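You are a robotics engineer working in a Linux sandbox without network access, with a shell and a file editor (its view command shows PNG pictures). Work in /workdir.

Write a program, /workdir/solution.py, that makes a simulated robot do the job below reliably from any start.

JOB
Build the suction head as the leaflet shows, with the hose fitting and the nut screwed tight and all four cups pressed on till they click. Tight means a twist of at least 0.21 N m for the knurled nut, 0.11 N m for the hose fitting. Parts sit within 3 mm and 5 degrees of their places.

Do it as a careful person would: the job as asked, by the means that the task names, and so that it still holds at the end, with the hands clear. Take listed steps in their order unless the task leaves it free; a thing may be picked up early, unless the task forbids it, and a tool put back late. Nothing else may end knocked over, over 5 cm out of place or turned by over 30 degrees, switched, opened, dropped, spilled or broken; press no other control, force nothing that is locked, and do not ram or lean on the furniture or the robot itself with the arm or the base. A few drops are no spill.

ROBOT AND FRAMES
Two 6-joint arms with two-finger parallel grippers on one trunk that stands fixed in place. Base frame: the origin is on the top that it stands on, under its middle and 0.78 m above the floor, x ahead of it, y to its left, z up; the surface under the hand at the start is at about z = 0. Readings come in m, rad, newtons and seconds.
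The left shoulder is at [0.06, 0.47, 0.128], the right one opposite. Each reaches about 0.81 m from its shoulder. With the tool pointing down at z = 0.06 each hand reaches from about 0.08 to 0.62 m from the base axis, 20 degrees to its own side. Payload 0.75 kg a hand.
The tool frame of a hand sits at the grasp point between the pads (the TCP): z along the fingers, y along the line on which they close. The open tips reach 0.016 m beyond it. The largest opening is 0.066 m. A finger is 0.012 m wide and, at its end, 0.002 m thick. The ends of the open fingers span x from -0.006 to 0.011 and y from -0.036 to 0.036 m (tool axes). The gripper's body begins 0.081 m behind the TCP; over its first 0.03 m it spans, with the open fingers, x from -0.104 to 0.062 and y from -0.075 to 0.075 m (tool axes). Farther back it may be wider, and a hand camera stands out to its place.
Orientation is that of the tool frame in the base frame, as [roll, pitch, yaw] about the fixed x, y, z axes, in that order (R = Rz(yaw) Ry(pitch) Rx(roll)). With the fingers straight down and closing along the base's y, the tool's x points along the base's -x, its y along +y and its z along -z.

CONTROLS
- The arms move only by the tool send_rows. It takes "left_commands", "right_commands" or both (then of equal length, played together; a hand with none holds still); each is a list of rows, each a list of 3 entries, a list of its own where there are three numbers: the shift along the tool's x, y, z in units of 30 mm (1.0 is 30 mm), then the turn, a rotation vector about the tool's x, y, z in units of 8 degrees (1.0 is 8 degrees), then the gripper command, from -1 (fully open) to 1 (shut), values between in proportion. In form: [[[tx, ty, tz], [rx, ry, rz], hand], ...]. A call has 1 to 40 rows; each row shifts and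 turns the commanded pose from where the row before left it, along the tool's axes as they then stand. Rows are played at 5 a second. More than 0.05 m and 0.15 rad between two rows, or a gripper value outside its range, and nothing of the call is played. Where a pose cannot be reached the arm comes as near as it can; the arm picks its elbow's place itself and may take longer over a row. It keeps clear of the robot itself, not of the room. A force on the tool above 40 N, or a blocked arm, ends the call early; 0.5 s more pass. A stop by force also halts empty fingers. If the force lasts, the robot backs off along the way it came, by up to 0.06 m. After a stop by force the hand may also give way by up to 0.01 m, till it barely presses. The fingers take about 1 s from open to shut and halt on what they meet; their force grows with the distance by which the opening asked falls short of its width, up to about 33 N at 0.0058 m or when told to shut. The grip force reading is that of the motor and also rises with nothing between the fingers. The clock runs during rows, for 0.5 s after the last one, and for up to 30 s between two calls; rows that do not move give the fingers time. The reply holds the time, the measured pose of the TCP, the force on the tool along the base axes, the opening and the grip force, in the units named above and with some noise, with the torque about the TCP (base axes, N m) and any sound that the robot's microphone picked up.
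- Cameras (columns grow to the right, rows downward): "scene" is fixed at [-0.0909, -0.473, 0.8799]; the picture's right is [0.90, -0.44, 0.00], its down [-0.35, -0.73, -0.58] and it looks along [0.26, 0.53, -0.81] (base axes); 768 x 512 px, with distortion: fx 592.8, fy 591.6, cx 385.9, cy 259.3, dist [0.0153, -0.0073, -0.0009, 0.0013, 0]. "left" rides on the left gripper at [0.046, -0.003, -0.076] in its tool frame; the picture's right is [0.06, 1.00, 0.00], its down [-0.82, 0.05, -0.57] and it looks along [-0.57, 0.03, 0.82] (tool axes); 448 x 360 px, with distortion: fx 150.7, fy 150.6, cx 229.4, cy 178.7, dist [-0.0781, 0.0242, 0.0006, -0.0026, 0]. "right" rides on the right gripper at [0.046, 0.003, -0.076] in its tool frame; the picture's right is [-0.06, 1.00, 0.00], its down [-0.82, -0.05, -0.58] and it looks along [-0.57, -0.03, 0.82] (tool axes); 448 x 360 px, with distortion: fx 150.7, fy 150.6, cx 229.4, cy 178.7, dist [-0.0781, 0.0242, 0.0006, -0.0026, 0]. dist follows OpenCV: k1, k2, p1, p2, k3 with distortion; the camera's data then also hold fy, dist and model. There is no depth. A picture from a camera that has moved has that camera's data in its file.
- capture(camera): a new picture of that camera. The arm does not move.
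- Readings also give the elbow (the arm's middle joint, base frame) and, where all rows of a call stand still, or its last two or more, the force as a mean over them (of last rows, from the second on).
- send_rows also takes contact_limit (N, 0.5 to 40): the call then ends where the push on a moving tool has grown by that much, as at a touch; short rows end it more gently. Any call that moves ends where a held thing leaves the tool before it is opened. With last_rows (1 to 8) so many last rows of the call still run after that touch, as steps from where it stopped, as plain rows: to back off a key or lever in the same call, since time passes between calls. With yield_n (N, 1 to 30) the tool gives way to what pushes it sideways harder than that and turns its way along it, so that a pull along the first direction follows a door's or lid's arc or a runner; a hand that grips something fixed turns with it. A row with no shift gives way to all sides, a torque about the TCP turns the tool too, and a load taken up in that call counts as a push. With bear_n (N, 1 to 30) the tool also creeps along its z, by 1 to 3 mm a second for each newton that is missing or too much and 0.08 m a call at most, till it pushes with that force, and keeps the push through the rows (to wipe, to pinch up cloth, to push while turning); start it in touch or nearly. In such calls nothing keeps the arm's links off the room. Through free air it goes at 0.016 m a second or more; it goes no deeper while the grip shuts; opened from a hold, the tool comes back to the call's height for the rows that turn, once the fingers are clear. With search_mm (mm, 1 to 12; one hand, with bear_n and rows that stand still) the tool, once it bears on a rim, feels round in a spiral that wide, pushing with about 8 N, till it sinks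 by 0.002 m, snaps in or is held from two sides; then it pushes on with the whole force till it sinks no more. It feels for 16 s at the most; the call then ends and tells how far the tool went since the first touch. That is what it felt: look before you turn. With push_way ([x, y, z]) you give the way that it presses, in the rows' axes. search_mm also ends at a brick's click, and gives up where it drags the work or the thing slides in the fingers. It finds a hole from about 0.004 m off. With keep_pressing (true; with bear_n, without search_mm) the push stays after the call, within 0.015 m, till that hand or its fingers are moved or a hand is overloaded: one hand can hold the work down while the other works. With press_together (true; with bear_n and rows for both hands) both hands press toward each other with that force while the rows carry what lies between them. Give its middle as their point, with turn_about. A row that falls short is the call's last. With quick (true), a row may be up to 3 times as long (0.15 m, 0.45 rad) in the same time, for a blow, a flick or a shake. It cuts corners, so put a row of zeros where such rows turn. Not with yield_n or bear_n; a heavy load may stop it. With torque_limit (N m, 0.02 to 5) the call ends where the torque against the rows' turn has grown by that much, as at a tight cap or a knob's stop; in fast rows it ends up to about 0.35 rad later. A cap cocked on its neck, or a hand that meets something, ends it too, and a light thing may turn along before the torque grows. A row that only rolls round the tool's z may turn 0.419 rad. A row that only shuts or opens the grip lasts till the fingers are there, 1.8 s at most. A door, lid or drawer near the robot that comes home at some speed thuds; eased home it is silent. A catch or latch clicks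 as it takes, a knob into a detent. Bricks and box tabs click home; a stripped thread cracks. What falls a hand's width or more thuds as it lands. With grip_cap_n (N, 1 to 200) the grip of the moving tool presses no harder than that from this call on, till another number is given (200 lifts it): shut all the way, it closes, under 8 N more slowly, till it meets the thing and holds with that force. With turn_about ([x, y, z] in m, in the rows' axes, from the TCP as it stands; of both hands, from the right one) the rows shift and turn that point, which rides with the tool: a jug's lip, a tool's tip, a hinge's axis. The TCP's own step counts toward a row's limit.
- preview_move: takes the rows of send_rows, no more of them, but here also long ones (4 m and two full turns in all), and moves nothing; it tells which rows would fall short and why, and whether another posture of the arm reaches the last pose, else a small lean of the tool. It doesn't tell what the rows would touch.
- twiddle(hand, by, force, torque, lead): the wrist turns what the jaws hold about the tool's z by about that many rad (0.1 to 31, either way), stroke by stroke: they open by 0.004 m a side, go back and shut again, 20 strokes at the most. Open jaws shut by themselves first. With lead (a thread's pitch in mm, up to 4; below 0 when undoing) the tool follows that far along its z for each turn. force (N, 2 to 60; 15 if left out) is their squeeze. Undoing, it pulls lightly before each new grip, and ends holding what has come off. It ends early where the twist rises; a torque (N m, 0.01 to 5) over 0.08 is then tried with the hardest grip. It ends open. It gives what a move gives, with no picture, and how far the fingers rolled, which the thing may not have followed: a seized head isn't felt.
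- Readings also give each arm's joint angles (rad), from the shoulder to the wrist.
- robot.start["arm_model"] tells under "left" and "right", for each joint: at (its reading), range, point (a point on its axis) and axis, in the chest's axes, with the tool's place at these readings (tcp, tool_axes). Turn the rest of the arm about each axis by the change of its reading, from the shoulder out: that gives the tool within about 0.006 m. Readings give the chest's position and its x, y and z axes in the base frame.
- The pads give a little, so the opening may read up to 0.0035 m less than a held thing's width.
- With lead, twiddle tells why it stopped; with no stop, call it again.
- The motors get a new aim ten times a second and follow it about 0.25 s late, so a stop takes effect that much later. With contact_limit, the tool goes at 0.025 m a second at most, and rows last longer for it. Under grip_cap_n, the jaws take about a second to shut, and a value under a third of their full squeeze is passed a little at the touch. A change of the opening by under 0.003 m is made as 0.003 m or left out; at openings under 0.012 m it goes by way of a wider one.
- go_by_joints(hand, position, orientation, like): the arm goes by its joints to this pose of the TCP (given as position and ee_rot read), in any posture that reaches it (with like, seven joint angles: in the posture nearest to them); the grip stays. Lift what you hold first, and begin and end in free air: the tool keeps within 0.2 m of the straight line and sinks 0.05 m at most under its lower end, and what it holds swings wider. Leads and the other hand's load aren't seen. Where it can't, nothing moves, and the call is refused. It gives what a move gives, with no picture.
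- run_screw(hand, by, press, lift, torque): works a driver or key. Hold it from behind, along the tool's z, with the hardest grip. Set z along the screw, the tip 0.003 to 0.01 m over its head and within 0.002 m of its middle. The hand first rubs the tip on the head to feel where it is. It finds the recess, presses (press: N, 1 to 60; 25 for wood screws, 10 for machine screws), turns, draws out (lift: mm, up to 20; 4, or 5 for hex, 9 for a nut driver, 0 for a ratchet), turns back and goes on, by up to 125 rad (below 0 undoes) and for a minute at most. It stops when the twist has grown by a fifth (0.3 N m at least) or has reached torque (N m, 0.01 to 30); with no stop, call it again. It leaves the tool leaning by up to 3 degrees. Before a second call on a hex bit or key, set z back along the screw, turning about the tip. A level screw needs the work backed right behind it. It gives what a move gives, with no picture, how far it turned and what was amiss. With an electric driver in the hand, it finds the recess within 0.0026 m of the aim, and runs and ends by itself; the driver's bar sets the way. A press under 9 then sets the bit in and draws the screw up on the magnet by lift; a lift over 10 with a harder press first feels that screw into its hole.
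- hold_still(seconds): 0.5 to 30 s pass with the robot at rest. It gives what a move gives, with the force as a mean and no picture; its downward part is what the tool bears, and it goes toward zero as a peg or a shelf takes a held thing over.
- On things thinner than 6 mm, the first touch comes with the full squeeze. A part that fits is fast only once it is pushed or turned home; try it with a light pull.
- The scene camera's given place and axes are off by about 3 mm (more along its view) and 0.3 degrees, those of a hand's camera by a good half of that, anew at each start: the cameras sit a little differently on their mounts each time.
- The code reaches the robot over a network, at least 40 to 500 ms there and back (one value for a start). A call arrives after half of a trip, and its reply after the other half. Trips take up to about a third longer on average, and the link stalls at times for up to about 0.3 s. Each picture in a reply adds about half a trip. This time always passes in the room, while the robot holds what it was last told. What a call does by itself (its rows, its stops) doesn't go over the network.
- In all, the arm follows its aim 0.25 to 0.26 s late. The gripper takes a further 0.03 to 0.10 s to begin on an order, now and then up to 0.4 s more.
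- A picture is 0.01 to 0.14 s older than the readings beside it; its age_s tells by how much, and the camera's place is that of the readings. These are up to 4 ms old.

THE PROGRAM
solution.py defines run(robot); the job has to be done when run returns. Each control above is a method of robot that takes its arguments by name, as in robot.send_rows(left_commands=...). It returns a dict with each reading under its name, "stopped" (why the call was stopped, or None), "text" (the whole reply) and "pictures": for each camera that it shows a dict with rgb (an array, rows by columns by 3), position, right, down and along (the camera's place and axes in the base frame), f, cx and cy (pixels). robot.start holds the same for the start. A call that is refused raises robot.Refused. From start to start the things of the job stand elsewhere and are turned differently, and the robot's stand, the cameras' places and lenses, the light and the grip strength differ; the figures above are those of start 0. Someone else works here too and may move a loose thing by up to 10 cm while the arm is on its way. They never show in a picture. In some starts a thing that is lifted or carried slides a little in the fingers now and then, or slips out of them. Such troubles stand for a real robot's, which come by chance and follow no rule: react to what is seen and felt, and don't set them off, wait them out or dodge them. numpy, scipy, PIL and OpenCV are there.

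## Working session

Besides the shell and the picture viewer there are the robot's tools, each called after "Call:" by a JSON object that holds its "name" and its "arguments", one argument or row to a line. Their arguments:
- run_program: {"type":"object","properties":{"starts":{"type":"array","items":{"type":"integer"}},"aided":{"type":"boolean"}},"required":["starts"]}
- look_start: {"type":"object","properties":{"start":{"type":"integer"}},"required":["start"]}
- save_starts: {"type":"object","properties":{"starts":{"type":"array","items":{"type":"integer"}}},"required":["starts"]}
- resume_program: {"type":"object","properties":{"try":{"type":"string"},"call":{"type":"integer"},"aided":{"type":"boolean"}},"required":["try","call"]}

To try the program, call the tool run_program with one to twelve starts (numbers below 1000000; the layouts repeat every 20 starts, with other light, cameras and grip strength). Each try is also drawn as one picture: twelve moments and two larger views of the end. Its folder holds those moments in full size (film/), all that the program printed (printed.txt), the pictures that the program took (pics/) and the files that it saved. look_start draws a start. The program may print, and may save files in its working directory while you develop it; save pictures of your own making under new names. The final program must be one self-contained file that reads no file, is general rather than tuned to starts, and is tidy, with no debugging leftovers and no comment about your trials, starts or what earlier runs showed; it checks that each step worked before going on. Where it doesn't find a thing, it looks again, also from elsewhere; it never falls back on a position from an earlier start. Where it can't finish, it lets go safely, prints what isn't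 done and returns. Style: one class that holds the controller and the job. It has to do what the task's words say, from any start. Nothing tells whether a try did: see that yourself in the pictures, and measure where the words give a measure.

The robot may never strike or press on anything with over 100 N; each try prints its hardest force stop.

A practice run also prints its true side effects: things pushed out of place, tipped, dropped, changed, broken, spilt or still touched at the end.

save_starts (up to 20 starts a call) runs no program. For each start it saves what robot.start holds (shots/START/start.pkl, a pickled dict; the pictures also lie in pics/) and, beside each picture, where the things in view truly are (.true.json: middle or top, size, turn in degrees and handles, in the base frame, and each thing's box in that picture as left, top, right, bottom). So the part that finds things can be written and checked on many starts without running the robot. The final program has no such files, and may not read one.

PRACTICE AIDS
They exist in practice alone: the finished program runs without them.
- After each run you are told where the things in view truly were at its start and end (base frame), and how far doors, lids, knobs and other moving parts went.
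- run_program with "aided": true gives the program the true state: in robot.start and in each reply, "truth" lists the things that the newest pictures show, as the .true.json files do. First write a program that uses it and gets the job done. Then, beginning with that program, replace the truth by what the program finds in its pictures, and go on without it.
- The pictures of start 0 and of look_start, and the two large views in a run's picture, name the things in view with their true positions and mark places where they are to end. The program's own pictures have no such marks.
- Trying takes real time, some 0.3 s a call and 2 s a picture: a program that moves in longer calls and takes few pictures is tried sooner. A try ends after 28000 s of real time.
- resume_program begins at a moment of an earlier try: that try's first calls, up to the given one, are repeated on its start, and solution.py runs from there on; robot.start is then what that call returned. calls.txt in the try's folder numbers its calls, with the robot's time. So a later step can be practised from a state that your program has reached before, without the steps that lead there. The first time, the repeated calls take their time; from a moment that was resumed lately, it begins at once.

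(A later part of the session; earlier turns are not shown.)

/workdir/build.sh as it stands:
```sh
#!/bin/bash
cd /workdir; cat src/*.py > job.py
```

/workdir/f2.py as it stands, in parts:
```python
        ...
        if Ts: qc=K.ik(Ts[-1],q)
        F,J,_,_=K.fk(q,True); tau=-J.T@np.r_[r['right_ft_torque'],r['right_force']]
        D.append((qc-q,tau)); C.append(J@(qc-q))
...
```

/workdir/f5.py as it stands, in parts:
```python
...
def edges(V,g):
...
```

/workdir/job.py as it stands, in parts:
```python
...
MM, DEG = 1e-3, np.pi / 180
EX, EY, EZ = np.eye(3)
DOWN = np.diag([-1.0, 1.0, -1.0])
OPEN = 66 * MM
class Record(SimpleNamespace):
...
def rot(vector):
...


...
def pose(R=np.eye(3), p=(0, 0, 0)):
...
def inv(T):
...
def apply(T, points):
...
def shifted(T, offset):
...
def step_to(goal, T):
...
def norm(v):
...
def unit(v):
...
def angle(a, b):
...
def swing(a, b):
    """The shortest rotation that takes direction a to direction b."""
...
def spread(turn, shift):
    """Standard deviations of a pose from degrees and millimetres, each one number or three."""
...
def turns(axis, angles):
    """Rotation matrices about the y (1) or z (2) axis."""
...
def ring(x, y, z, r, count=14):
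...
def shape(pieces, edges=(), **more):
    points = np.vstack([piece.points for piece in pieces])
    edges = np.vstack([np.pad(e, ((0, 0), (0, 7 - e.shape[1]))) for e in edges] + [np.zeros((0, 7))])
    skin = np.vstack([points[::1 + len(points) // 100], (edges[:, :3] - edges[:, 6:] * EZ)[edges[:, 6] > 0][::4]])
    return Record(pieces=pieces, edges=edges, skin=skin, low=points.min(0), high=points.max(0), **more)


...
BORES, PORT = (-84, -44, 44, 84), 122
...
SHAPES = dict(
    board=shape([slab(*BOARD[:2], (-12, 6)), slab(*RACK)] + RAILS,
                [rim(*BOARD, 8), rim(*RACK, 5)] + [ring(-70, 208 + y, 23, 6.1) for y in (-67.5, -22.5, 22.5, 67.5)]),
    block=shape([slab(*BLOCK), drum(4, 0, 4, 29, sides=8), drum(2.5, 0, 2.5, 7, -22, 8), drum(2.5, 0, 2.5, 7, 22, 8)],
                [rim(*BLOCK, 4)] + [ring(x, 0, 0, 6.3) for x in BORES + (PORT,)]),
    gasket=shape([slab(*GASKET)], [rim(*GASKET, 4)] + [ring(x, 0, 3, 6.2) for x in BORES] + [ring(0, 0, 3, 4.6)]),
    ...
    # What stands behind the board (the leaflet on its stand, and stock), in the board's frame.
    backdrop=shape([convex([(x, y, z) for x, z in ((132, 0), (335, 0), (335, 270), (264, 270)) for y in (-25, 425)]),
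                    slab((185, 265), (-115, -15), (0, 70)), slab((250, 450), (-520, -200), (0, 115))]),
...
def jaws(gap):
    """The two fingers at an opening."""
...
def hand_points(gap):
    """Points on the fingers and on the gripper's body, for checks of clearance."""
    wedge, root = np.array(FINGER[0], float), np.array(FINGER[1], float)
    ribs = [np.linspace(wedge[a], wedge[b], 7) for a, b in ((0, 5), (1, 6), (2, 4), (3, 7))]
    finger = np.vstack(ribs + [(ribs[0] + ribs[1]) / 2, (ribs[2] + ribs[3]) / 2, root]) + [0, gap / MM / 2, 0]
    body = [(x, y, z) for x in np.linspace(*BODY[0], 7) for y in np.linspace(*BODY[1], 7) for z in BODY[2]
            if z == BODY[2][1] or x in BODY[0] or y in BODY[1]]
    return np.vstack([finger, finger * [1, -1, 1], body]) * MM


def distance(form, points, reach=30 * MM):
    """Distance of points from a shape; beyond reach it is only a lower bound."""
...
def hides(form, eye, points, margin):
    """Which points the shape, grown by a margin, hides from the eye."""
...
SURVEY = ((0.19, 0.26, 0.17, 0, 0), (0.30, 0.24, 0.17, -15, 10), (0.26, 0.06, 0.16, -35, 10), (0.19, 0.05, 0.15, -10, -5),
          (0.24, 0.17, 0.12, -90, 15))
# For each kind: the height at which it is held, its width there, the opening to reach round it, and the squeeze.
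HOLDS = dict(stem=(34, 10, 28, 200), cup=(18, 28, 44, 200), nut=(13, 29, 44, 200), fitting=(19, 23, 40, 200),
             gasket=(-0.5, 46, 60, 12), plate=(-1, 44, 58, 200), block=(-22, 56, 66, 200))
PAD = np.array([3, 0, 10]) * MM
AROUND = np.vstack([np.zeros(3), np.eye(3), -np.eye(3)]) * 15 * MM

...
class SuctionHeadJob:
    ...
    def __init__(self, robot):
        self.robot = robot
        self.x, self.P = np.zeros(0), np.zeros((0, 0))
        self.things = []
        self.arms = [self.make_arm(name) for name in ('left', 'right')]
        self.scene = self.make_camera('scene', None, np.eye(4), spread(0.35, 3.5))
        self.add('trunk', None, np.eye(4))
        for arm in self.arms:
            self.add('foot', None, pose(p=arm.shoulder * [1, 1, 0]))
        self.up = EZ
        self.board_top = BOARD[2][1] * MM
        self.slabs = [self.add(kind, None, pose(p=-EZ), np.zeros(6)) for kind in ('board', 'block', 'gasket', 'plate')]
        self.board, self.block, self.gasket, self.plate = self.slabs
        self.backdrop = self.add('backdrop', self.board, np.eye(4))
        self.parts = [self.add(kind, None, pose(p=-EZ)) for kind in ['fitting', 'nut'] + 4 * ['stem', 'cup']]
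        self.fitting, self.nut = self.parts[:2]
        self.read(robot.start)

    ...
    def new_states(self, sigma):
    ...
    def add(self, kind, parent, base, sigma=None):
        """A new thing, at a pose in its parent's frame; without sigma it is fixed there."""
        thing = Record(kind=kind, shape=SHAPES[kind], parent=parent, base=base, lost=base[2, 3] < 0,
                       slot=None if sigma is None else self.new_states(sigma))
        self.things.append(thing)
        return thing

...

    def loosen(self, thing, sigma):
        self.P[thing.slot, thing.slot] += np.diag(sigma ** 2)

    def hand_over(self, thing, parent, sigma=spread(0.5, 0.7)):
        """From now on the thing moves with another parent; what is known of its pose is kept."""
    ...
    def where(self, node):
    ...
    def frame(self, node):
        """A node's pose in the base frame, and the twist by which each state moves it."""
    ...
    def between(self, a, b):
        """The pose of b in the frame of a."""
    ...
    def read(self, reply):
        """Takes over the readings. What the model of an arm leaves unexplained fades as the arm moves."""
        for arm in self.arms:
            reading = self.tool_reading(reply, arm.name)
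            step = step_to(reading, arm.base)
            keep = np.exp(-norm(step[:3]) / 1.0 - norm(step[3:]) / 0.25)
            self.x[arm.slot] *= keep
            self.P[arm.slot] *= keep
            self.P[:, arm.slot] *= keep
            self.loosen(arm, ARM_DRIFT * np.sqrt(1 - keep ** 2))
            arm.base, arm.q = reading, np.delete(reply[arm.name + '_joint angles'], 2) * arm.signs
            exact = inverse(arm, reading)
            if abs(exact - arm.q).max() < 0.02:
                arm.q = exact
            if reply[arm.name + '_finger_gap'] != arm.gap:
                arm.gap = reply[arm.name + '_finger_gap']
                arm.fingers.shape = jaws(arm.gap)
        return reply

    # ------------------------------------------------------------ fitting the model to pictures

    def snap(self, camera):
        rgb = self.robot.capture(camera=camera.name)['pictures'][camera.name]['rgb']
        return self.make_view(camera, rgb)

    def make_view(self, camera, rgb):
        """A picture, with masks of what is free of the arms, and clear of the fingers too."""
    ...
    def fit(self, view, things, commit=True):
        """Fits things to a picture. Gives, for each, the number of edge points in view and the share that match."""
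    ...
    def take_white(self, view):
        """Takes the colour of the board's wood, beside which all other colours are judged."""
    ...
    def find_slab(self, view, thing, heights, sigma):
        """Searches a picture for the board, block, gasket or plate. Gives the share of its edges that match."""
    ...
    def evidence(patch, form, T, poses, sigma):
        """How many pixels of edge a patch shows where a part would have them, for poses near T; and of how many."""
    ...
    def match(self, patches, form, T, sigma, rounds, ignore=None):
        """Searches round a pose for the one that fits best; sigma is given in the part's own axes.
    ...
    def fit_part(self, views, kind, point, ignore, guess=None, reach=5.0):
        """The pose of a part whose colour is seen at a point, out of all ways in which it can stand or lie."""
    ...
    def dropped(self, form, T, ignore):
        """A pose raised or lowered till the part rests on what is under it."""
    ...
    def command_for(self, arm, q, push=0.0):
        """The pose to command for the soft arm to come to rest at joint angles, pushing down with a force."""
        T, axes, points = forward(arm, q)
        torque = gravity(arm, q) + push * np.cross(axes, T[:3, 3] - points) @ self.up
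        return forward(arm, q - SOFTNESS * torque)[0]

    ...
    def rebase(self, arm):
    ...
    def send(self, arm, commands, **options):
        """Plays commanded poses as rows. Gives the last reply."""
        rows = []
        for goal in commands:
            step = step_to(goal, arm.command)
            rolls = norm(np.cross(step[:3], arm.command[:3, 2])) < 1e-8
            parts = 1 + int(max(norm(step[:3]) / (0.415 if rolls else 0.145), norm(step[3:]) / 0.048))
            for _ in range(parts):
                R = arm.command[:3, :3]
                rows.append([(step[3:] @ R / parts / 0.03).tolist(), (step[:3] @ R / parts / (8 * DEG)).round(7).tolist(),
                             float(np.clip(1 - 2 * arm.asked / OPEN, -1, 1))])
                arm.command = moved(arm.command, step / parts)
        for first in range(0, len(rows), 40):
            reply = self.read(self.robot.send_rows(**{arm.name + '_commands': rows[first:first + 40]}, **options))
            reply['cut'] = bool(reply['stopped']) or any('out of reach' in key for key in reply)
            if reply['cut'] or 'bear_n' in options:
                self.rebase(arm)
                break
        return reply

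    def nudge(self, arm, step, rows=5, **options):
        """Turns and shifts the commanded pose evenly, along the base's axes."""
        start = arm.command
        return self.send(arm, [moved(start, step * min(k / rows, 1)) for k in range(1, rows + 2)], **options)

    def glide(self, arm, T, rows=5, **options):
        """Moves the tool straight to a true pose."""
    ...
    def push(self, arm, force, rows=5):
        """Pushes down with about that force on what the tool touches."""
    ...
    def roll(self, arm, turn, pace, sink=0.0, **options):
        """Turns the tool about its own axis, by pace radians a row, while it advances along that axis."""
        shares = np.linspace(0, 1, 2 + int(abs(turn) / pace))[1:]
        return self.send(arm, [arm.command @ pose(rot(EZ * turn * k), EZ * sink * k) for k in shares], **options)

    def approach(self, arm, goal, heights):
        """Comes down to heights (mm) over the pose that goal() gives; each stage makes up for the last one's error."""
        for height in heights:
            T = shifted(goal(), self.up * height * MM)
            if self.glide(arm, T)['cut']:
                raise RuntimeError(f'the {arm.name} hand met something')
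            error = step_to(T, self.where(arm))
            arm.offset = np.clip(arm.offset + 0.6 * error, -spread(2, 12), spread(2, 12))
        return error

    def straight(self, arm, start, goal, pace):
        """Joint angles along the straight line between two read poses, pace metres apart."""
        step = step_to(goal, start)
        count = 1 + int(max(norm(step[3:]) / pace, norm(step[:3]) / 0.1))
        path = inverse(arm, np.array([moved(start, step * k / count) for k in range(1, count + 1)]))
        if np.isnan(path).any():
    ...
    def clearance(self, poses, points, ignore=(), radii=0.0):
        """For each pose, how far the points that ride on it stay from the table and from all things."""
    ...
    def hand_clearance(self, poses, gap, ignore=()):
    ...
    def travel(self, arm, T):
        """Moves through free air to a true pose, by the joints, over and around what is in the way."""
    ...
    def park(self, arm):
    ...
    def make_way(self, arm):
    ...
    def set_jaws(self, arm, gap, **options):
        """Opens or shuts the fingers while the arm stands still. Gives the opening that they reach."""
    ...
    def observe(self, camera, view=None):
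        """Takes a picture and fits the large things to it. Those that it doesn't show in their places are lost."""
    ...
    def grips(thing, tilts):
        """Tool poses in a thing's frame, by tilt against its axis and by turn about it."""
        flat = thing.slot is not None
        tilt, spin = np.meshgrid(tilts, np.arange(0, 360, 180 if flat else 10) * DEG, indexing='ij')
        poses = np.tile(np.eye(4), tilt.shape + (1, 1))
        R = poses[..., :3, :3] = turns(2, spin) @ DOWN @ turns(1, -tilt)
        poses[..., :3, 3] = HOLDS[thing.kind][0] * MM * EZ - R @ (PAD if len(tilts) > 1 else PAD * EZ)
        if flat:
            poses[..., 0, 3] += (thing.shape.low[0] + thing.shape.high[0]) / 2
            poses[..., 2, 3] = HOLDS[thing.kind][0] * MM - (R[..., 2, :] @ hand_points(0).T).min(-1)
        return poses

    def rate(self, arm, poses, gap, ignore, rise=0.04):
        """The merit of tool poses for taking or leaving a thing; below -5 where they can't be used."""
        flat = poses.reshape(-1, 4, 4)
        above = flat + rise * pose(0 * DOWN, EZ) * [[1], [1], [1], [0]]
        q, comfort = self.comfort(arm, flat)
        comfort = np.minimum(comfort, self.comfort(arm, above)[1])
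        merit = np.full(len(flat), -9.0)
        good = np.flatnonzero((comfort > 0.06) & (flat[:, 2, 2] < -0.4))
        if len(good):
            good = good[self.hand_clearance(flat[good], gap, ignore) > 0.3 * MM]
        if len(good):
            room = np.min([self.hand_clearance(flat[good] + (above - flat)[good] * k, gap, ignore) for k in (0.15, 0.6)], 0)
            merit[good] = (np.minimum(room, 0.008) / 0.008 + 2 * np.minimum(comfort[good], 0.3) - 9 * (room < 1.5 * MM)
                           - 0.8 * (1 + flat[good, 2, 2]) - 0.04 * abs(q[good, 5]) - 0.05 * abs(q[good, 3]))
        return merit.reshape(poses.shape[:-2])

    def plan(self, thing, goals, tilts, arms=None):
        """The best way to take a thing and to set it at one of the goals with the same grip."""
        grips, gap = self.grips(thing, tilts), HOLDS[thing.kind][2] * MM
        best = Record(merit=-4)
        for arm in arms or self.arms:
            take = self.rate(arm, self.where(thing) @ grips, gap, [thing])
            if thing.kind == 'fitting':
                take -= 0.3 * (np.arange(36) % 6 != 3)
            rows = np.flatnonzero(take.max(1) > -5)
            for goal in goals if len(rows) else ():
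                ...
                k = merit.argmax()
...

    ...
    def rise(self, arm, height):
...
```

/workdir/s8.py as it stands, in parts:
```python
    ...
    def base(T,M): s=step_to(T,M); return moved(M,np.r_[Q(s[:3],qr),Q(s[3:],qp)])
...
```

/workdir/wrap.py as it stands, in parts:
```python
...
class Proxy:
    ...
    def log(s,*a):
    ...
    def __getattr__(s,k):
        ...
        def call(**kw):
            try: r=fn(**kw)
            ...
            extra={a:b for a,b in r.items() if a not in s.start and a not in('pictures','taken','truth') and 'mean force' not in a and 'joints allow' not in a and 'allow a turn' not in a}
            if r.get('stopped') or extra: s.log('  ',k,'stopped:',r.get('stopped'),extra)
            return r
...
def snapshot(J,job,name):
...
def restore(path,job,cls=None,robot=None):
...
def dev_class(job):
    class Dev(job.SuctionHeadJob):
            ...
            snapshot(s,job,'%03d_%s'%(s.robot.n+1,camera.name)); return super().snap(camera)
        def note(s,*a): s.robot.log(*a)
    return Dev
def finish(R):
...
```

Call:
{"name": "resume_program", "arguments": {
  "try": "runs/026_start3",
  "call": 568
}}

```text
start 3: the program ran to its end; ended at 1074 s after 61 calls; force stops 0; side effects: none; picture: runs/027_start3/film.png
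truly, at the start (base frame, m): manifold block middle [0.232, -0.013, 0.037], turned -90.0 degrees; fibre gasket middle [0.367, 0.157, 0.016], turned -90.0 degrees; clamp plate middle [0.367, -0.093, 0.018], turned -90.0 degrees; cup stem middle [0.305, 0.164, 0.034], turned -84.0 degrees; cup stem middle [0.153, 0.15, 0.028], turned 13.0 degrees; cup stem middle [0.299, 0.354, 0.034], turned 119.0 degrees; cup stem middle [0.249, 0.349, 0.034], turned -97.0 degrees; bellows cup middle [0.185, -0.294, 0.019], turned 39.0 degrees; bellows cup middle [0.383, -0.295, 0.019], turned 39.0 degrees; bellows cup middle [0.286, -0.181, 0.019], turned -112.0 degrees; bellows cup middle [0.3, -0.105, 0.019], turned -33.0 degrees; knurled nut middle [0.169, 0.096, 0.016], turned 79.0 degrees; hose fitting middle [0.358, -0.227, 0.017], turned 145.0 degrees; suction kit board middle [0.292, 0.032, 0.012], turned -90.0 degrees; suction head leaflet middle [0.525, 0.225, 0.133], turned -90.0 degrees; letter m middle [0.511, -0.038, 0.03], turned -98.0 degrees
truly, at the end (base frame, m): manifold block middle [0.232, -0.012, 0.037], turned -91.0 degrees; fibre gasket middle [0.233, 0.002, 0.039], turned -91.0 degrees; clamp plate middle [0.233, 0.003, 0.05], turned -91.0 degrees; cup stem middle [0.234, 0.086, 0.053], turned -103.0 degrees; cup stem middle [0.231, -0.081, 0.053], turned 14.0 degrees; cup stem middle [0.232, -0.041, 0.053], turned 74.0 degrees; cup stem middle [0.234, 0.046, 0.053], turned -134.0 degrees; bellows cup middle [0.234, 0.086, 0.084], turned 144.0 degrees; bellows cup middle [0.234, 0.046, 0.084], turned 170.0 degrees; bellows cup middle [0.231, -0.082, 0.084], turned -90.0 degrees; bellows cup middle [0.232, -0.041, 0.084], turned 3.0 degrees; knurled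 nut middle [0.233, 0.003, 0.064], turned -65.0 degrees; hose fitting middle [0.231, -0.119, 0.047], turned 117.0 degrees; suction head leaflet middle [0.525, 0.225, 0.133], turned -90.0 degrees; letter w middle [0.609, -0.384, 0.072], turned -101.0 degrees; letter a middle [0.59, -0.314, 0.072], turned -11.0 degrees
```

```bash
cd /workdir && cut -c1-170 runs/027_start3/log.txt
```

```text
[7 976s] over pos [-78.7  -0.6  79.6] tilt [ 0.2 -0. ] F [1.6, -1.9, 4.6] gap 0.0 25.7
[8 979s] touch -2 pos [-78.3  -0.4  78.5] tilt [0.3 0.1] F [1.3, -3.0, 11.3] gap 0.0 25.3
[9 981s] touch -6 pos [-78.   -0.1  78.5] tilt [0.5 0.2] F [0.0, -0.5, 16.8] gap 0.0 25.6
[10 982s] touch -10 pos [-77.8   0.   78.4] tilt [1.  0.4] F [-1.2, 1.8, 20.8] gap 0.0 25.5
[11 985s] bear 6 pos [-78.2  -0.2  78.6] tilt [0.9 0.3] F [-1.1, 2.1, 11.8] gap 0.0 25.5
[12 987s] bear 9 pos [-78.1  -0.2  78.6] tilt [0.9 0.3] F [-0.2, 2.3, 12.9] gap 0.0 26.1
[13 989s] bear 12 pos [-77.9  -0.1  78.5] tilt [1.  0.4] F [-1.5, 1.8, 15.7] gap 0.0 26.0
[14 992s] bear 15 pos [-77.4  -0.1  78.6] tilt [1.1 0.4] F [-1.9, 2.9, 17.3] gap 0.0 26.4
[15 994s] bear 18 pos [-76.9   0.3  78.5] tilt [1.3 0.5] F [0.1, 0.1, 21.1] gap 0.0 25.2
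[16 996s]    send_rows stopped: None {'heard': 'snap'}
[16 996s] bear 21 pos [-76.    0.5  77.7] tilt [1.5 0.7] F [-2.9, 4.8, 25.8] gap 0.0 25.4
[26 1008s] over pos [-39.1  -0.3  79.5] tilt [0.1 0.1] F [0.7, -1.4, 4.4] gap 0.0 26.2
[27 1010s] touch -2 pos [-39.2  -0.1  78.6] tilt [ 0.2 -0.2] F [-4.7, 8.6, 3.8] gap 0.0 25.0
[28 1012s] touch -6 pos [-38.8   0.   78.6] tilt [ 0.3 -0.2] F [-0.3, -1.0, 14.0] gap 0.0 25.8
[29 1014s] touch -10 pos [-38.2   0.4  78.6] tilt [ 0.6 -0.1] F [-0.6, 1.7, 17.3] gap 0.0 25.6
[30 1016s] push 6 pos [-38.6   0.2  78.7] tilt [ 0.4 -0.1] F [-2.9, 7.9, 6.3] gap 0.0 25.9
[31 1018s] push 9 pos [-38.5   0.2  78.7] tilt [ 0.2 -0.2] F [-0.7, 0.6, 11.1] gap 0.0 26.0
[32 1020s] push 12 pos [-38.4   0.2  78.6] tilt [ 0.2 -0.3] F [-2.5, 4.0, 12.9] gap 0.0 25.5
[33 1022s] push 15 pos [-38.5   0.2  78.6] tilt [ 0.1 -0.4] F [-1.4, 1.6, 14.7] gap 0.0 25.4
[34 1024s] push 18 pos [-38.4   0.2  78.5] tilt [-0.1 -0.5] F [-2.8, 6.1, 13.8] gap 0.0 25.6
[35 1026s] push 21 pos [-38.3   0.3  78.4] tilt [-0.2 -0.6] F [-3.1, 4.1, 18.3] gap 0.0 25.3
[36 1028s] push 24 pos [-38.3   0.1  78.3] tilt [-0.3 -0.7] F [-2.3, 4.5, 19.4] gap 0.0 25.6
[37 1029s]    send_rows stopped: None {'heard': 'snap'}
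[37 1029s] push 27 pos [-38.4  -0.5  77.1] tilt [-0.6 -0.9] F [-3.5, 8.4, 18.5] gap 0.0 25.9
[47 1046s] over pos [45.1  0.6 61.8] tilt [ 0.6 -0.1] F [-1.7, -4.4, 1.4] gap 0.0439 0.1
[49 1050s] shut pos [43.7  0.3 59.3] tilt [0.1 0. ] F [-1.0, -2.8, 0.4] gap 0.0256 33.1
[50 1052s] grip 6 pos [43.5  0.2 59.1] tilt [-0.2  0.1] F [-2.1, -3.5, 5.4] gap 0.0256 33.0
[51 1054s] grip 9 pos [43.3  0.2 59. ] tilt [-0.2  0.1] F [-1.0, -1.5, 11.3] gap 0.0256 32.6
[52 1057s] grip 12 pos [43.1  0.3 59. ] tilt [-0.3  0.2] F [0.3, 2.3, 14.6] gap 0.0256 33.4
[53 1059s] grip 15 pos [42.6  0.5 59. ] tilt [-0.6  0.4] F [1.2, 2.3, 18.3] gap 0.0256 32.9
[54 1061s] grip 18 pos [42.2  0.6 59. ] tilt [-1.   0.5] F [0.1, -1.6, 20.8] gap 0.0256 32.9
[55 1064s] grip 21 pos [41.7  1.  58.7] tilt [-1.1  0.5] F [-0.1, -1.3, 23.8] gap 0.0256 33.2
[56 1066s]    send_rows stopped: None {'heard': 'snap'}
[56 1066s] grip 24 pos [41.3  0.8 57.6] tilt [-1.4  0.6] F [-2.6, -7.0, 27.2] gap 0.0256 33.0
[61 1074s] cpu 2
```

```bash
cd /workdir
cat > solution.py <<'E'
import sys; sys.path.insert(0,'/workdir')
import job,wrap,pickle
from job import *
def run(robot):
    R=wrap.Proxy(robot); J=wrap.restore('/workdir/runs/024_start3/st/170_left.pkl',job,wrap.dev_class(job),R); J.read(robot.start)
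    def show(tag,a,ref=None):
        r=R.last; T=J.between(ref or J.block,a.held or a); R.log(tag,'pos',T[:3,3]*1000,'tilt',T[:2,2]/DEG,'F',r[a.name+'_force'],'gap',a.gap,r[a.name+'_finger_force'])
    try:
        a=J.arms[0]; p=a.held; G=J.between(J.block,p); G=pose(swing(G[:3,2],EZ)@G[:3,:3],[-.084,0,-.013])
        for off in ((2.5,0),(0,2.5),(-2,-2),(0,-3.5),(1.5,-1)):
            tool=lambda:J.where(J.block)@shifted(G,np.r_[off,0]*MM)@inv(p.base)
            J.travel(a,shifted(tool(),EZ*.045)); J.observe(a.camera); J.approach(a,tool,(30,23,20,17.5)); show('entry',a)
            J.glide(a,shifted(tool(),EZ*.012)); show('down',a)
            down=-J.where(a)[2,:3]
            r=J.send(a,[a.command]*5,bear_n=8,search_mm=5,push_way=down.tolist()); show('searched',a); R.log(r['text'].split('chest axes')[1][60:])
            J.rise(a,.03); show('up',a)
    finally: wrap.finish(R)
E
```

```text
(no output)
```

Call:
{"name": "resume_program", "arguments": {
  "try": "runs/024_start3",
  "call": 295
}}

```text
start 3: the program ran to its end; ended at 612 s after 49 calls; force stops 0; side effects: head stem is still touched; picture: runs/028_start3/film.png
truly, at the start (base frame, m): manifold block middle [0.232, -0.013, 0.037], turned -90.0 degrees; fibre gasket middle [0.367, 0.157, 0.016], turned -90.0 degrees; clamp plate middle [0.367, -0.093, 0.018], turned -90.0 degrees; cup stem middle [0.305, 0.164, 0.034], turned -84.0 degrees; cup stem middle [0.153, 0.15, 0.028], turned 13.0 degrees; cup stem middle [0.299, 0.354, 0.034], turned 119.0 degrees; cup stem middle [0.249, 0.349, 0.034], turned -97.0 degrees; bellows cup middle [0.185, -0.294, 0.019], turned 39.0 degrees; bellows cup middle [0.383, -0.295, 0.019], turned 39.0 degrees; bellows cup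 middle [0.286, -0.181, 0.019], turned -112.0 degrees; bellows cup middle [0.3, -0.105, 0.019], turned -33.0 degrees; knurled nut middle [0.169, 0.096, 0.016], turned 79.0 degrees; hose fitting middle [0.358, -0.227, 0.017], turned 145.0 degrees; suction kit board middle [0.292, 0.032, 0.012], turned -90.0 degrees; suction head leaflet middle [0.525, 0.225, 0.133], turned -90.0 degrees; letter m middle [0.511, -0.038, 0.03], turned -98.0 degrees
truly, at the end (base frame, m): manifold block middle [0.217, -0.012, 0.037], turned -83.0 degrees; fibre gasket middle [0.215, 0.003, 0.04], turned -82.0 degrees; clamp plate middle [0.367, -0.093, 0.018], turned -90.0 degrees; cup stem middle [0.245, 0.089, 0.063], turned -103.0 degrees; cup stem middle [0.226, -0.081, 0.053], turned 26.0 degrees; cup stem middle [0.221, -0.041, 0.053], turned 82.0 degrees; cup stem middle [0.21, 0.046, 0.053], turned -125.0 degrees; bellows cup middle [0.186, -0.294, 0.019], turned 39.0 degrees; bellows cup middle [0.384, -0.295, 0.019], turned 39.0 degrees; bellows cup middle [0.286, -0.181, 0.019], turned -112.0 degrees; bellows cup middle [0.3, -0.105, 0.019], turned -33.0 degrees; knurled nut middle [0.155, 0.097, 0.013], turned 87.0 degrees; hose fitting middle [0.231, -0.119, 0.047], turned 125.0 degrees; suction kit board middle [0.292, 0.032, 0.012], turned -90.0 degrees; letter m middle [0.511, -0.038, 0.03], turned -98.0 degrees; suction head leaflet middle [0.525, 0.225, 0.133], turned -90.0 degrees
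```

```bash
cd /workdir && cut -c1-270 runs/028_start3/log.txt
```

```text
[6 482s] entry pos [-81.1  -0.3   3.7] tilt [-0.1 -0. ] F [-1.2, 1.3, 5.2] gap 0.0086 33.4
[7 484s] down pos [-80.1   0.    3.7] tilt [-0.3 -0.1] F [0.5, -2.6, 14.0] gap 0.0086 32.9
[8 497s]    send_rows stopped: stopped in row 5 (left hand): it sank and bears again, or is held from two sides; the commanded pose is now the measured one {'the left tool went since the first touch': [0.0012, 0.0047, -0.0166], 'stopped in row 5 (left hand)': 'it sank a
[8 497s] searched pos [-84.3   0.7 -12.8] tilt [-1.   0.2] F [0.5, 0.4, 0.7] gap 0.0086 33.0
[8 497s] d in row 5 (left hand): it sank and bears again, or is held from two sides; the commanded pose is now the measured one
[9 498s] up pos [-87.2  -1.2  15.8] tilt [0.  0.9] F [0.7, -1.5, -6.9] gap 0.0086 32.6
[16 508s] entry pos [-84.6   1.6   4.4] tilt [0.1 0. ] F [-2.1, 5.1, 1.5] gap 0.0086 32.8
[17 510s] down pos [-83.4   2.8   2.7] tilt [-0.  -0.1] F [-1.6, 3.5, 9.7] gap 0.0086 33.1
[18 519s]    send_rows stopped: stopped in row 5 (left hand): it sank and bears again, or is held from two sides; the commanded pose is now the measured one {'the left tool went since the first touch': [-0.0032, 0.0021, -0.0158], 'stopped in row 5 (left hand)': 'it sank
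[18 519s] searched pos [-84.6  -0.3 -12.8] tilt [-1.1 -0.5] F [0.0, 0.3, 0.7] gap 0.0086 32.7
[18 519s] d in row 5 (left hand): it sank and bears again, or is held from two sides; the commanded pose is now the measured one
[19 520s] up pos [-87.6  -1.6  15.7] tilt [0.1 0.1] F [1.1, -1.4, -6.5] gap 0.0086 33.2
[26 530s] entry pos [-85.8  -2.    5.1] tilt [0.1 0.2] F [0.8, 0.5, 3.6] gap 0.0086 33.2
[27 532s] down pos [-85.3  -0.7  -1. ] tilt [ 0.  -0.2] F [0.6, 0.7, 2.3] gap 0.0086 32.6
[28 550s]    send_rows stopped: None {'the left tool went since the first touch': [-0.0057, -0.0012, -0.0017]}
[28 550s] searched pos [-82.6  -4.7 -14.8] tilt [-0.7 -1.9] F [11.7, -11.1, 8.9] gap 0.0086 33.4
[28 550s] 
[29 552s] up pos [-86.2 -28.5   5.9] tilt [ 1.9 -0.1] F [0.7, -0.9, -7.1] gap 0.0086 32.8
[36 562s] entry pos [-83.6  -3.    5.6] tilt [-0.2 -0.3] F [1.1, -0.4, 4.6] gap 0.0086 33.2
[37 564s] down pos [-84.   -4.4   0.9] tilt [0.  0.3] F [-0.8, 1.5, 8.7] gap 0.0086 33.6
[38 580s]    send_rows stopped: None {'the left tool went since the first touch': [0.0079, 0.0062, -0.0038]}
[38 580s] searched pos [-89.1   3.4  -3.1] tilt [-1.5  0. ] F [2.8, -6.7, 12.2] gap 0.0086 33.5
[38 580s] 
[39 582s] up pos [-98.9  -0.8  16.9] tilt [1.4 1.3] F [-0.2, -1.2, -7.0] gap 0.0086 33.2
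[46 592s] entry pos [-82.9  -1.    4.8] tilt [-0.1  0. ] F [0.8, -1.4, 4.5] gap 0.0086 32.8
[47 594s] down pos [-83.   -1.1   0.2] tilt [-0.1  0. ] F [1.4, -1.3, 6.2] gap 0.0086 32.5
[48 610s]    send_rows stopped: stopped in row 5 (left hand): it sank and bears again, or is held from two sides; the commanded pose is now the measured one {'the left tool went since the first touch': [0.0151, 0.0008, -0.0352], 'stopped in row 5 (left hand)': 'it sank 
[48 610s] searched pos [-83.3  14.1 -35.5] tilt [-0.3 -0.3] F [0.7, -1.9, 1.0] gap 0.0086 33.1
[48 610s] d in row 5 (left hand): it sank and bears again, or is held from two sides; the commanded pose is now the measured one
[49 612s] up pos [-87.4  12.8  -6.1] tilt [0.8 0.3] F [-0.3, -2.1, -7.5] gap 0.0086 33.0
[49 612s] cpu 2
```

```bash
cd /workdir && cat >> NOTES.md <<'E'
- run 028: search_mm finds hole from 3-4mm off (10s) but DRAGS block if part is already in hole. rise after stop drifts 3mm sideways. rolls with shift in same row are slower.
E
python3 - <<'E'
def sub(f,a,b):
    s=open(f).read(); assert s.count(a)==1,(f,a,s.count(a)); open(f,'w').write(s.replace(a,b))
sub('src/a_head.py',"""    return np.vstack([finger, finger * [1, -1, 1], body]) * MM""","""    return (np.vstack([finger, finger * [1, -1, 1], body]) + [0, 0, 2]) * MM""")
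sub('src/a_head.py',"""    skin = np.vstack([points[::1 + len(points) // 100], (edges[:, :3] - edges[:, 6:] * EZ)[edges[:, 6] > 0][::4]])
""","""    underside = (edges[:, :3] - edges[:, 6:] * EZ)[edges[:, 6] > 0]
    skin = np.vstack([points[::1 + len(points) // 100], underside[::4], underside[::8] * [1, 0, 1]])
""")
sub('src/b_core.py',"""# For each kind: the height at which it is held, its width there, the opening to reach round it, and the squeeze.
HOLDS = dict(stem=(34, 10, 28, 200), cup=(18, 28, 44, 200), nut=(13, 29, 44, 200), fitting=(19, 23, 40, 200),
             gasket=(-0.5, 46, 60, 12), plate=(-1, 44, 58, 200), block=(-22, 56, 66, 200))
PAD = np.array([3, 0, 10]) * MM
""","""PAD = np.array([3, 0, 12]) * MM
TILTS = np.arange(-60, 61, 5) * DEG


def handling(height, gaps, opening, squeeze, seat=0, entry=0, **thread):
    \"\"\"How a kind of thing is held (mm, N), the height of its seat on the block, and how far above that it meets it.\"\"\"
    return Record(height=height * MM, gaps=np.array(gaps) * MM, opening=opening * MM, squeeze=squeeze,
                  seat=seat * MM, entry=entry * MM, **thread)


KINDS = dict(
    block=handling(-22, (51, 59), 66, 200),
    fitting=handling(17, (18, 27), 40, 200, -7.5, 7.5, start=4.5 * MM, pitch=1.5 * MM, twist=0.19),
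    gasket=handling(-1.5, (42, 49), 60, 14, 0, 29),
    stem=handling(33, (6, 12), 28, 200, -13, 16),
    plate=handling(-1, (40, 47), 58, 200, 8, 35),
    nut=handling(12, (25, 32), 44, 200, 16, 13, start=7 * MM, pitch=1.25 * MM, twist=0.32),
    cup=handling(16, (14, 32), 44, 15, 34, 9))
""")
sub('src/b_core.py',"        self.up = EZ\n","        self.sounds = []\n")
sub('src/b_core.py',"""                       slot=None if sigma is None else self.new_states(sigma))
""","""                       slot=None if sigma is None else self.new_states(sigma), how=KINDS.get(kind), seat=None,
                       misses=[])
""")
sub('src/b_core.py',"""                arm.fingers.shape = jaws(arm.gap)
        return reply
""","""                arm.fingers.shape = jaws(arm.gap)
        self.sounds.append(reply.get('heard', ''))
        return reply
""")
sub('src/b_core.py',"""        rgb = self.robot.capture(camera=camera.name)['pictures'][camera.name]['rgb']
        return self.make_view(camera, rgb)
""","""        reply = self.robot.capture(camera=camera.name)
        self.sounds.append(reply.get('heard', ''))
        return self.make_view(camera, reply['pictures'][camera.name]['rgb'])
""")
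sub('src/b_core.py',"""    def loosen(self, thing, sigma):""","""    def lose(self, thing):
        thing.parent, thing.base, thing.lost, thing.seat = None, pose(p=-EZ), True, None

    def loosen(self, thing, sigma):""")
sub('src/d_move.py',"points) @ self.up","points) @ EZ")
sub('src/d_move.py',"""        shares = np.linspace(0, 1, 2 + int(abs(turn) / pace))[1:]
        return self.send(arm, [arm.command @ pose(rot(EZ * turn * k), EZ * sink * k) for k in shares], **options)
""","""        angles = np.linspace(0, turn, 2 + int(abs(turn) / pace))
        return self.send(arm, [arm.command @ pose(rot(EZ * a), EZ * sink) for a in angles], **options)
""")
sub('src/d_move.py',"by pace radians a row, while it advances along that axis.","by pace radians a row, after a step along that axis.")
sub('src/d_move.py',"""    def approach(self, arm, goal, heights):
        \"\"\"Comes down to heights (mm) over the pose that goal() gives; each stage makes up for the last one's error.\"\"\"
        for height in heights:
            T = shifted(goal(), self.up * height * MM)
            if self.glide(arm, T)['cut']:
                raise RuntimeError(f'the {arm.name} hand met something')
            error = step_to(T, self.where(arm))
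            arm.offset = np.clip(arm.offset + 0.6 * error, -spread(2, 12), spread(2, 12))
        return error
""","""    def approach(self, arm, goal, heights):
        \"\"\"Comes down to heights (mm) over the pose that goal() gives; each stage makes up for the last one's error.\"\"\"
        for height in heights:
            T = shifted(goal(), EZ * height * MM)
            if self.glide(arm, T)['cut']:
                raise RuntimeError(f'the {arm.name} hand met something')
            error = step_to(T, self.where(arm))
            if error[5] < -9 * MM:
                raise RuntimeError(f'something is under the {arm.name} hand')
            arm.offset = np.clip(arm.offset + 0.6 * error, -spread(2, 12), spread(2, 12))
        return error

    def rise(self, arm, height):
        return self.nudge(arm, np.r_[0, 0, 0, EZ * (height + 8 * MM)], 5)
""")
sub('src/d_move.py',"""            if reply['cut'] or 'bear_n' in options:
                self.rebase(arm)
                break
        return reply
""","""            if reply['cut'] or 'bear_n' in options:
                self.rebase(arm)
                break
        if arm.held is not None and arm.gap < arm.held.how.gaps[0] - 2 * MM:
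            thing, arm.held = arm.held, None
            self.lose(thing)
            raise RuntimeError(f'the {thing.kind} slipped out of the fingers')
        return reply
""")
E
cat > src/e_look.py <<'E'

    # ------------------------------------------------------------ looking

    def observe(self, camera, view=None):
        """Takes a picture and fits the large things to it, leaving out those that it doesn't show in their places."""
        view = view or self.snap(camera)
        arm = camera.parent
        if arm is not None and arm.held is None and camera.checks < 3:
            before = self.x.copy(), self.P
            (_, share), = self.fit(Record(**{**vars(view), 'clear': view.free, 'maps': {}}), [arm.fingers])
            if share > 0.7:
                camera.checks += 1
            else:
                self.x, self.P = before
        things = [thing for thing in self.slabs if not thing.lost]
        view.scores = dict.fromkeys(self.slabs, (0, 0.0))
        while things:
            before = self.x.copy(), self.P
            scores = self.fit(view, things)
            view.scores.update(zip(things, scores))
            misfit = [(0.55 - share) * min(count, 60) for count, share in scores]
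            if max(misfit) <= 0:
                break
            self.x, self.P = before
            things.pop(np.argmax(misfit))
        view.eye = self.between(self.board, camera)
        self.take_white(view)
        view.maps = {}
        self.note('   seen', *[f'{t.kind} {count}:{share:.2f}' for t, (count, share) in view.scores.items()])
        return view

    def check(self, arm, *things):
        """Takes a picture, and fails where it shows that one of the things is not where it should be."""
        view = self.observe(arm.camera)
        for thing in things:
            if thing in self.parts:
                patches = self.patches([view], thing.kind, self.colour_spot(thing), [thing])
                _, share, T = self.match(patches, thing.shape, self.where(thing), spread(1, 1.2), (1.5, 1, 0, 0))
                size = sum(self.evidence(patch, thing.shape, T, T[None], 0)[1] for patch in patches)
                self.note('   shows', thing.kind, round(size), round(share, 2), step_to(T, self.where(thing))[3:] * 1000)
                if size > 60 and share < 0.12:
                    raise RuntimeError(f'the {thing.kind} is not where it was')
            elif not self.confirm(view, thing):
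                raise RuntimeError(f'the {thing.kind} is not where it was')
        return view

    def confirm(self, view, thing):
        """Whether a picture allows that a large thing is at its place, or near it."""
        count, share = view.scores[thing]
        if count < 30 or share > 0.5:
            return True
        before = self.x.copy(), self.P.copy()
        self.loosen(thing, spread([3, 3, 3], [6, 6, 3]) if thing.parent.kind == 'arm' else spread([0.5, 0.5, 3], [6, 6, 0.5]))
        (count, share), = self.fit(view, [thing])
        self.note('   refit', thing.kind, count, share)
        if share < 0.65:
            self.x, self.P = before
        return share >= 0.65

    def viewpoint(self, arm, point, side, ignore):
        """The best tool pose for a close look at a point; side sets the camera off to one side."""
        yaw, tilt, span = (a.ravel() for a in np.meshgrid(np.arange(-180, 180, 15) * DEG, np.arange(-10, 41, 10) * DEG,
                                                           [0.125, 0.15, 0.18, 0.23]))
        poses = np.tile(np.eye(4), (len(yaw), 1, 1))
        R = poses[:, :3, :3] = turns(2, yaw) @ DOWN @ turns(1, -tilt)
        eyes = point - span[:, None] * (R @ unit(np.array([-0.1, side, 1])))
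        poses[:, :3, 3] = eyes - R @ arm.camera.base[:3, 3]
        q, comfort = self.comfort(arm, poses)
        merit = np.minimum(comfort, 0.25) - 4 * span - 0.3 * abs(tilt) - 0.15 * abs(q - arm.q).max(1)
        for thing in self.things:
            if thing not in ignore:
                back = inv(self.where(thing))
                merit -= 0.5 * hides(thing.shape, apply(back, point), apply(back, eyes), 3 * MM)
        for k in np.argsort(-np.where(comfort > 0.1, merit, -9))[:150]:
            if comfort[k] > 0.1 and self.hand_clearance(poses[k:k + 1], OPEN)[0] > 0.015:
                return poses[k]
        raise RuntimeError('a place cannot be looked at')

    def nearest_arm(self, thing):
        return min(self.arms, key=lambda arm: norm(arm.shoulder - self.where(thing)[:3, 3]))

    def close_looks(self, arm, point, ignore):
        views = []
        self.make_way(arm)
        arm.asked = OPEN
        for side in (-0.35, 0.35):
            self.travel(arm, self.viewpoint(arm, point, side, ignore))
            views.append(self.observe(arm.camera))
        return views

    def survey(self, attempt):
        """Pictures of the whole work area from all cameras; each attempt takes them from other places."""
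        for arm in self.arms:
            arm.asked = OPEN
            self.park(arm)
        views = [self.overview()]
        middle = 0 if self.board.lost else self.where(self.board)[1, 3]
        for arm in self.arms:
            side = np.sign(arm.shoulder[1])
            for x, y, z, yaw, tilt in SURVEY:
                T = pose(rot(EZ * side * (yaw - 30 * (attempt % 3)) * DEG) @ DOWN @ rot(-EY * tilt * DEG),
                         [x, side * (y + 0.05 * (attempt % 2)) + middle, z + 0.015 * (attempt % 3)])
                if self.comfort(arm, T)[1] > 0.06 and self.hand_clearance(T[None], OPEN)[0] > 0.01:
                    self.travel(arm, T)
                    views.append(self.observe(arm.camera, self.seek_slabs(self.snap(arm.camera))))
            self.park(arm)
        return views

    def overview(self):
        return self.observe(self.scene, self.seek_slabs(self.snap(self.scene)))

    def seek_slabs(self, view):
        """Searches a picture for the large things that are lost."""
        for thing, heights, sigma in ((self.board, [6], spread([0.05, 0.05, 1], [6, 6, 0.1])),
                                      (self.gasket, [17], spread([0.1, 0.1, 2], [6, 6, 0.2])),
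                                      (self.plate, [22], spread([0.1, 0.1, 2], [6, 6, 0.2])),
                                      (self.block, [37], spread([3, 3, 2], [6, 6, 3]))):
            if thing.lost and (thing is self.board or not self.board.lost):
                if thing.misses and thing in (self.gasket, self.plate):
                    heights, sigma = np.array([6, 14, 30]) + thing.shape.high[2] / MM, spread([5, 5, 3], 6)
                merit = self.find_slab(view, thing, np.array(heights) * MM, sigma)
                self.note('seek', thing.kind, view.camera.name, merit, self.where(thing)[:3, 3] * 1000)
                if thing is not self.board:
                    self.loosen(thing, spread(0.3, 1.0))
        return view

    def search(self, views, kind):
        """Looks in pictures for the lost parts of a kind; places where they proved not to be come last."""
        lost = [part for part in self.parts if part.kind == kind and part.lost]
        known = [t for t in self.things if t.kind in ('backdrop', 'trunk', 'foot') or t in self.parts and not t.lost]
        known += dict(nut=self.slabs[1:], fitting=[self.gasket]).get(kind, [])
        misses = [place for part in lost for place in part.misses]
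        found = []
        for point, strength in self.spots(views, kind, known)[:len(lost) + (1 if kind in ('stem', 'cup') else 4)] if lost else ():
            merit, share, T = self.fit_part(views, kind, point, lost)
            self.note('spot', kind, point * 1000, round(strength, 2), round(merit), round(share, 2), round(angle(T[:3, 2], EZ) / DEG))
            if share * strength ** 0.3 > 0.1:
                found.append((share * strength ** 0.3 * 0.3 ** sum(norm(T[:3, 3] - miss) < 0.015 for miss in misses), T))
        for _, T in sorted(found, key=lambda item: -item[0]):
            taken = [part for part in self.parts if not part.lost
                     and distance(part.shape, apply(inv(self.where(part)) @ T, SHAPES[kind].skin)).min() < -2 * MM]
            if lost and not taken:
                part = lost.pop()
                part.parent, part.base, part.lost = self.board, inv(self.where(self.board)) @ T, False

    def colour_spot(self, part):
        form = part.shape.coloured
        return apply(self.where(part), (form.low + form.high) / 2)

    def inspect(self, thing):
        """Takes two close looks at a loose thing and corrects its pose. Tells whether it is there."""
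        arm = self.nearest_arm(thing)
        if thing in self.slabs:
            self.loosen(thing, spread([0.3, 0.3, 1], [2, 2, 0.3]))
            views = self.close_looks(arm, self.where(thing)[:3, 3], [thing])
            return self.confirm(views[-1], thing) and max(view.scores[thing][0] for view in views) > 30
        views = self.close_looks(arm, self.colour_spot(thing), [thing])
        merit, share, T = self.fit_part(views, thing.kind, self.colour_spot(thing), [thing], self.where(thing))
        self.note('inspect', thing.kind, round(merit), round(share, 2), T[:3, 3] * 1000, step_to(T, self.where(thing))[3:] * 1000, round(angle(T[:3, 2], EZ) / DEG))
        thing.base = inv(self.where(thing.parent)) @ T
        return share > 0.24 - 0.03 * len(thing.misses)

    def locate(self, thing):
        """Makes sure of where a loose thing is; if it is not there, searches for it from more and more places."""
        for attempt in range(5):
            if not thing.lost:
                if self.inspect(thing):
                    return
                thing.misses.append(self.where(thing)[:3, 3])
                self.lose(thing)
            views = self.survey(attempt)
            if thing in self.parts:
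                self.search(views, thing.kind)
        raise RuntimeError(f'the {thing.kind} was not found')

    def note(self, *words):
        pass
E
cat > src/f_plan.py <<'E'

    # ------------------------------------------------------------ planning grasps

    def grips(self, thing, tilts):
        """Tool poses in a thing's frame, by tilt against its axis and by turn about it."""
        tilt, spin = np.meshgrid(tilts, np.arange(0, 360, 180 if thing in self.slabs else 10) * DEG, indexing='ij')
        poses = np.tile(np.eye(4), tilt.shape + (1, 1))
        R = poses[..., :3, :3] = turns(2, spin) @ DOWN @ turns(1, -tilt)
        poses[..., :3, 3] = thing.how.height * EZ - R @ (PAD if len(tilts) > 1 else PAD * EZ)
        if thing in self.slabs:
            poses[..., 0, 3] += (thing.shape.low[0] + thing.shape.high[0]) / 2
            poses[..., 2, 3] = thing.how.height - (R[..., 2, :] @ hand_points(0).T).min(-1)
        return poses

    def rate(self, arm, poses, gap, ignore, lift=0.0):
        """The merit of tool poses for taking or leaving a thing; below -5 where they can't be used."""
        flat = poses.reshape(-1, 4, 4)
        up = pose(0 * DOWN, EZ) * [[1], [1], [1], [0]]
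        q, comfort = self.comfort(arm, flat)
        comfort = np.minimum(comfort, self.comfort(arm, flat + 0.05 * up)[1])
        merit = np.full(len(flat), -9.0)
        good = np.flatnonzero((comfort > 0.06) & (flat[:, 2, 2] < -0.4))
        if len(good):
            good = good[self.hand_clearance(flat[good] + lift * up, gap, ignore) > 0.3 * MM]
        if len(good):
            room = np.min([self.hand_clearance(flat[good] + height * up, gap, ignore) for height in (0.006, 0.024)], 0)
            merit[good] = (np.minimum(room, 0.008) / 0.008 + 2 * np.minimum(comfort[good], 0.3) - 9 * (room < 1.5 * MM)
                           - 0.8 * (1 + flat[good, 2, 2]) - 0.04 * abs(q[good, 5]) - 0.05 * abs(q[good, 3]))
        return merit.reshape(poses.shape[:-2])

    def plan(self, thing, goals, tilts, arms=None):
        """The best way to take a thing and to set it at one of the goals with the same grip."""
        grips, flat = self.grips(thing, tilts), thing in self.slabs
        best = Record(merit=-4)
        for arm in arms or self.arms:
            take = self.rate(arm, self.where(thing) @ grips, thing.how.opening, [thing], 3 * MM * flat)
            if thing is self.fitting:
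                take -= 0.3 * (np.arange(36) % 6 != 3)
            rows = np.flatnonzero(take.max(1) > -5)
            for goal in goals if len(rows) else ():
                leave = self.rate(arm, goal @ grips[rows], thing.how.opening, [thing], 3 * MM * flat)
                if flat:
                    leave = np.maximum(leave, leave[:, ::-1]) if thing is not self.block else leave
                    merit = (take[rows] + leave).max(1) - 2 * abs(tilts[rows])
                else:
                    merit = take[rows].max(1) + leave.max(1) - 0.5 * abs(tilts[rows])
                k = merit.argmax()
                if merit[k] > best.merit:
                    best = Record(merit=merit[k], arm=arm, tilt=tilts[rows[k]], goal=goal, grips=grips[rows[k]],
                                  take=take[rows[k]], leave=leave[k])
        if best.merit <= -4:
            return None
        if thing is self.block:
            best.grip = best.grips[(best.take + best.leave).argmax()]
        else:
            best.grip = best.grips[best.take.argmax()]
            leave = self.rate(best.arm, best.goal @ best.grips, thing.how.opening, [thing], 3 * MM * flat)
            best.goal = best.goal @ best.grips[leave.argmax()] @ inv(best.grip)
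        return best

    def free_spots(self, part, near, avoid=()):
        """Upright poses on the board with room round them, the nearest to a point first."""
        xs, ys = np.meshgrid(np.arange(-0.105, 0.11, 0.015), np.arange(-0.3, 0.31, 0.015))
        poses = np.array([self.where(self.board) @ pose(p=[x, y, self.board_top]) for x, y in zip(xs.ravel(), ys.ravel())])
        points = np.vstack([ring(0, 0, z, r, 12)[:, :3] for z, r in ((7, 14), (7, 28), (18, 28))])
        poses = poses[self.clearance(poses, points, [part]) > 5 * MM]
        for T in avoid:
            poses = poses[distance(self.block.shape, apply(inv(T), poses[:, :3, 3]), 0.1) > 0.04]
        chosen = []
        for T in poses[np.argsort(norm(poses[:, :3, 3] - near))]:
            if all(norm(T[:3, 3] - other[:3, 3]) > 0.04 for other in chosen):
                chosen.append(T)
        return chosen

    def roll_range(self, arm, part):
        """The lowest and highest angle of the last joint to which the open hand can roll without touching anything."""
        angles = np.arange(-2.7, 2.71, 0.1)
        poses = np.array([shifted(self.where(arm), -EZ * 2 * MM) @ pose(rot(EZ * (a - arm.q[5]))) for a in angles])
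        blocked = angles[self.hand_clearance(poses, part.how.opening, [part, self.block, self.plate]) < 5 * MM]
        return max(blocked[blocked < arm.q[5]] + 0.1, default=-2.7), min(blocked[blocked > arm.q[5]] - 0.1, default=2.7)

    # ------------------------------------------------------------ taking and leaving

    def reach_round(self, arm, thing, grip):
        """Brings the open fingers down round a thing, making sure on the way that it is still there."""
        def goal():
            return self.where(thing) @ grip

        self.make_way(arm)
        arm.asked = thing.how.opening
        self.travel(arm, shifted(goal(), EZ * 0.04))
        self.check(arm, thing)
        self.approach(arm, goal, (24, 14))
        self.check(arm, thing)
        error = self.approach(arm, goal, (7, 3, 0))
        self.note('reach', thing.kind, arm.name, 'error', error * 1000)

    def shut(self, arm, thing):
        gap = self.set_jaws(arm, 0, grip_cap_n=thing.how.squeeze)
        if not thing.how.gaps[0] < gap < thing.how.gaps[1]:
            raise RuntimeError(f'the {thing.kind} is not in the fingers ({gap})')

    def take(self, arm, thing, grip):
        self.reach_round(arm, thing, grip)
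        self.shut(arm, thing)
        self.hand_over(thing, arm)
        arm.held, T = thing, thing.base
        centre = apply(T, thing.how.height * EZ)
        turn = swing(T[:3, 1], T[:3, 1] * EY) if thing in self.slabs else swing(T[:3, 2], T[:3, 2] * [1, 0, 1])
        thing.base = pose(turn, centre * [1, 0, 1]) @ shifted(T, -centre)
        self.note('take', thing.kind, 'gap', arm.gap, 'centred by', centre[1] * 1000)
        self.view_load(arm)
        self.rise(arm, 0.04)

    def view_load(self, arm, *others):
        """Looks how the held thing lies in the fingers."""
        thing = arm.held
        if thing in self.slabs:
            self.loosen(thing, spread([0.3, 1.5, 0.3], [1.5, 0.2, 1.5]))
            view = self.check(arm, thing, *others)
            T = self.between(arm, thing)
            self.note('   load', thing.kind, T[:3, 3] * 1000, T[:2, 2] / DEG)
            return view
        view = self.check(arm, *others)
        R, T = self.where(arm)[:3, :3], self.where(thing)
        root = np.kron(np.eye(2), R) * spread([0, 4, 0], [2.5, 0.3, 2.5])
        patches = self.patches([view], thing.kind, self.colour_spot(thing), [thing])
        _, share, found = self.match(patches, thing.shape, T, root, (2, 1.5, 1, 0, 0, 0))
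        step = step_to(found, T)
        self.note('   load', thing.kind, round(share, 2), 'turn %.1f' % (step[:3] @ R[:, 1] / DEG), step[3:] @ R * 1000)
        return view

    def line_up(self, arm, base, seat, entry):
        """Brings the held thing to just above a pose in another thing's frame. Gives what yields the tool's goal."""
        def goal():
            return self.where(base) @ seat @ inv(self.between(arm, arm.held))

        over = shifted(goal(), EZ * (entry + 0.022))
        if arm.held in self.slabs and base is self.block:
            side = self.where(base)[:3, 1] * np.sign(self.where(base)[:3, 1] @ (arm.shoulder - over[:3, 3]))
            self.travel(arm, shifted(over, 0.045 * side))
            self.view_load(arm, base)
        self.travel(arm, over)
        self.view_load(arm, base)
        self.approach(arm, goal, entry / MM + np.array([14, 8]))
        self.view_load(arm, base)
        for _ in range(3):
            self.approach(arm, goal, entry / MM + np.array([4.5, 2]))
            miss = step_to(self.where(base) @ seat, self.where(arm.held))
            self.note('line up', arm.held.kind, miss[:3] / DEG, miss[3:] * 1000 + [0, 0, entry * 1000])
            if norm(miss[3:5]) < 1.0 * MM or base is self.board:
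                break
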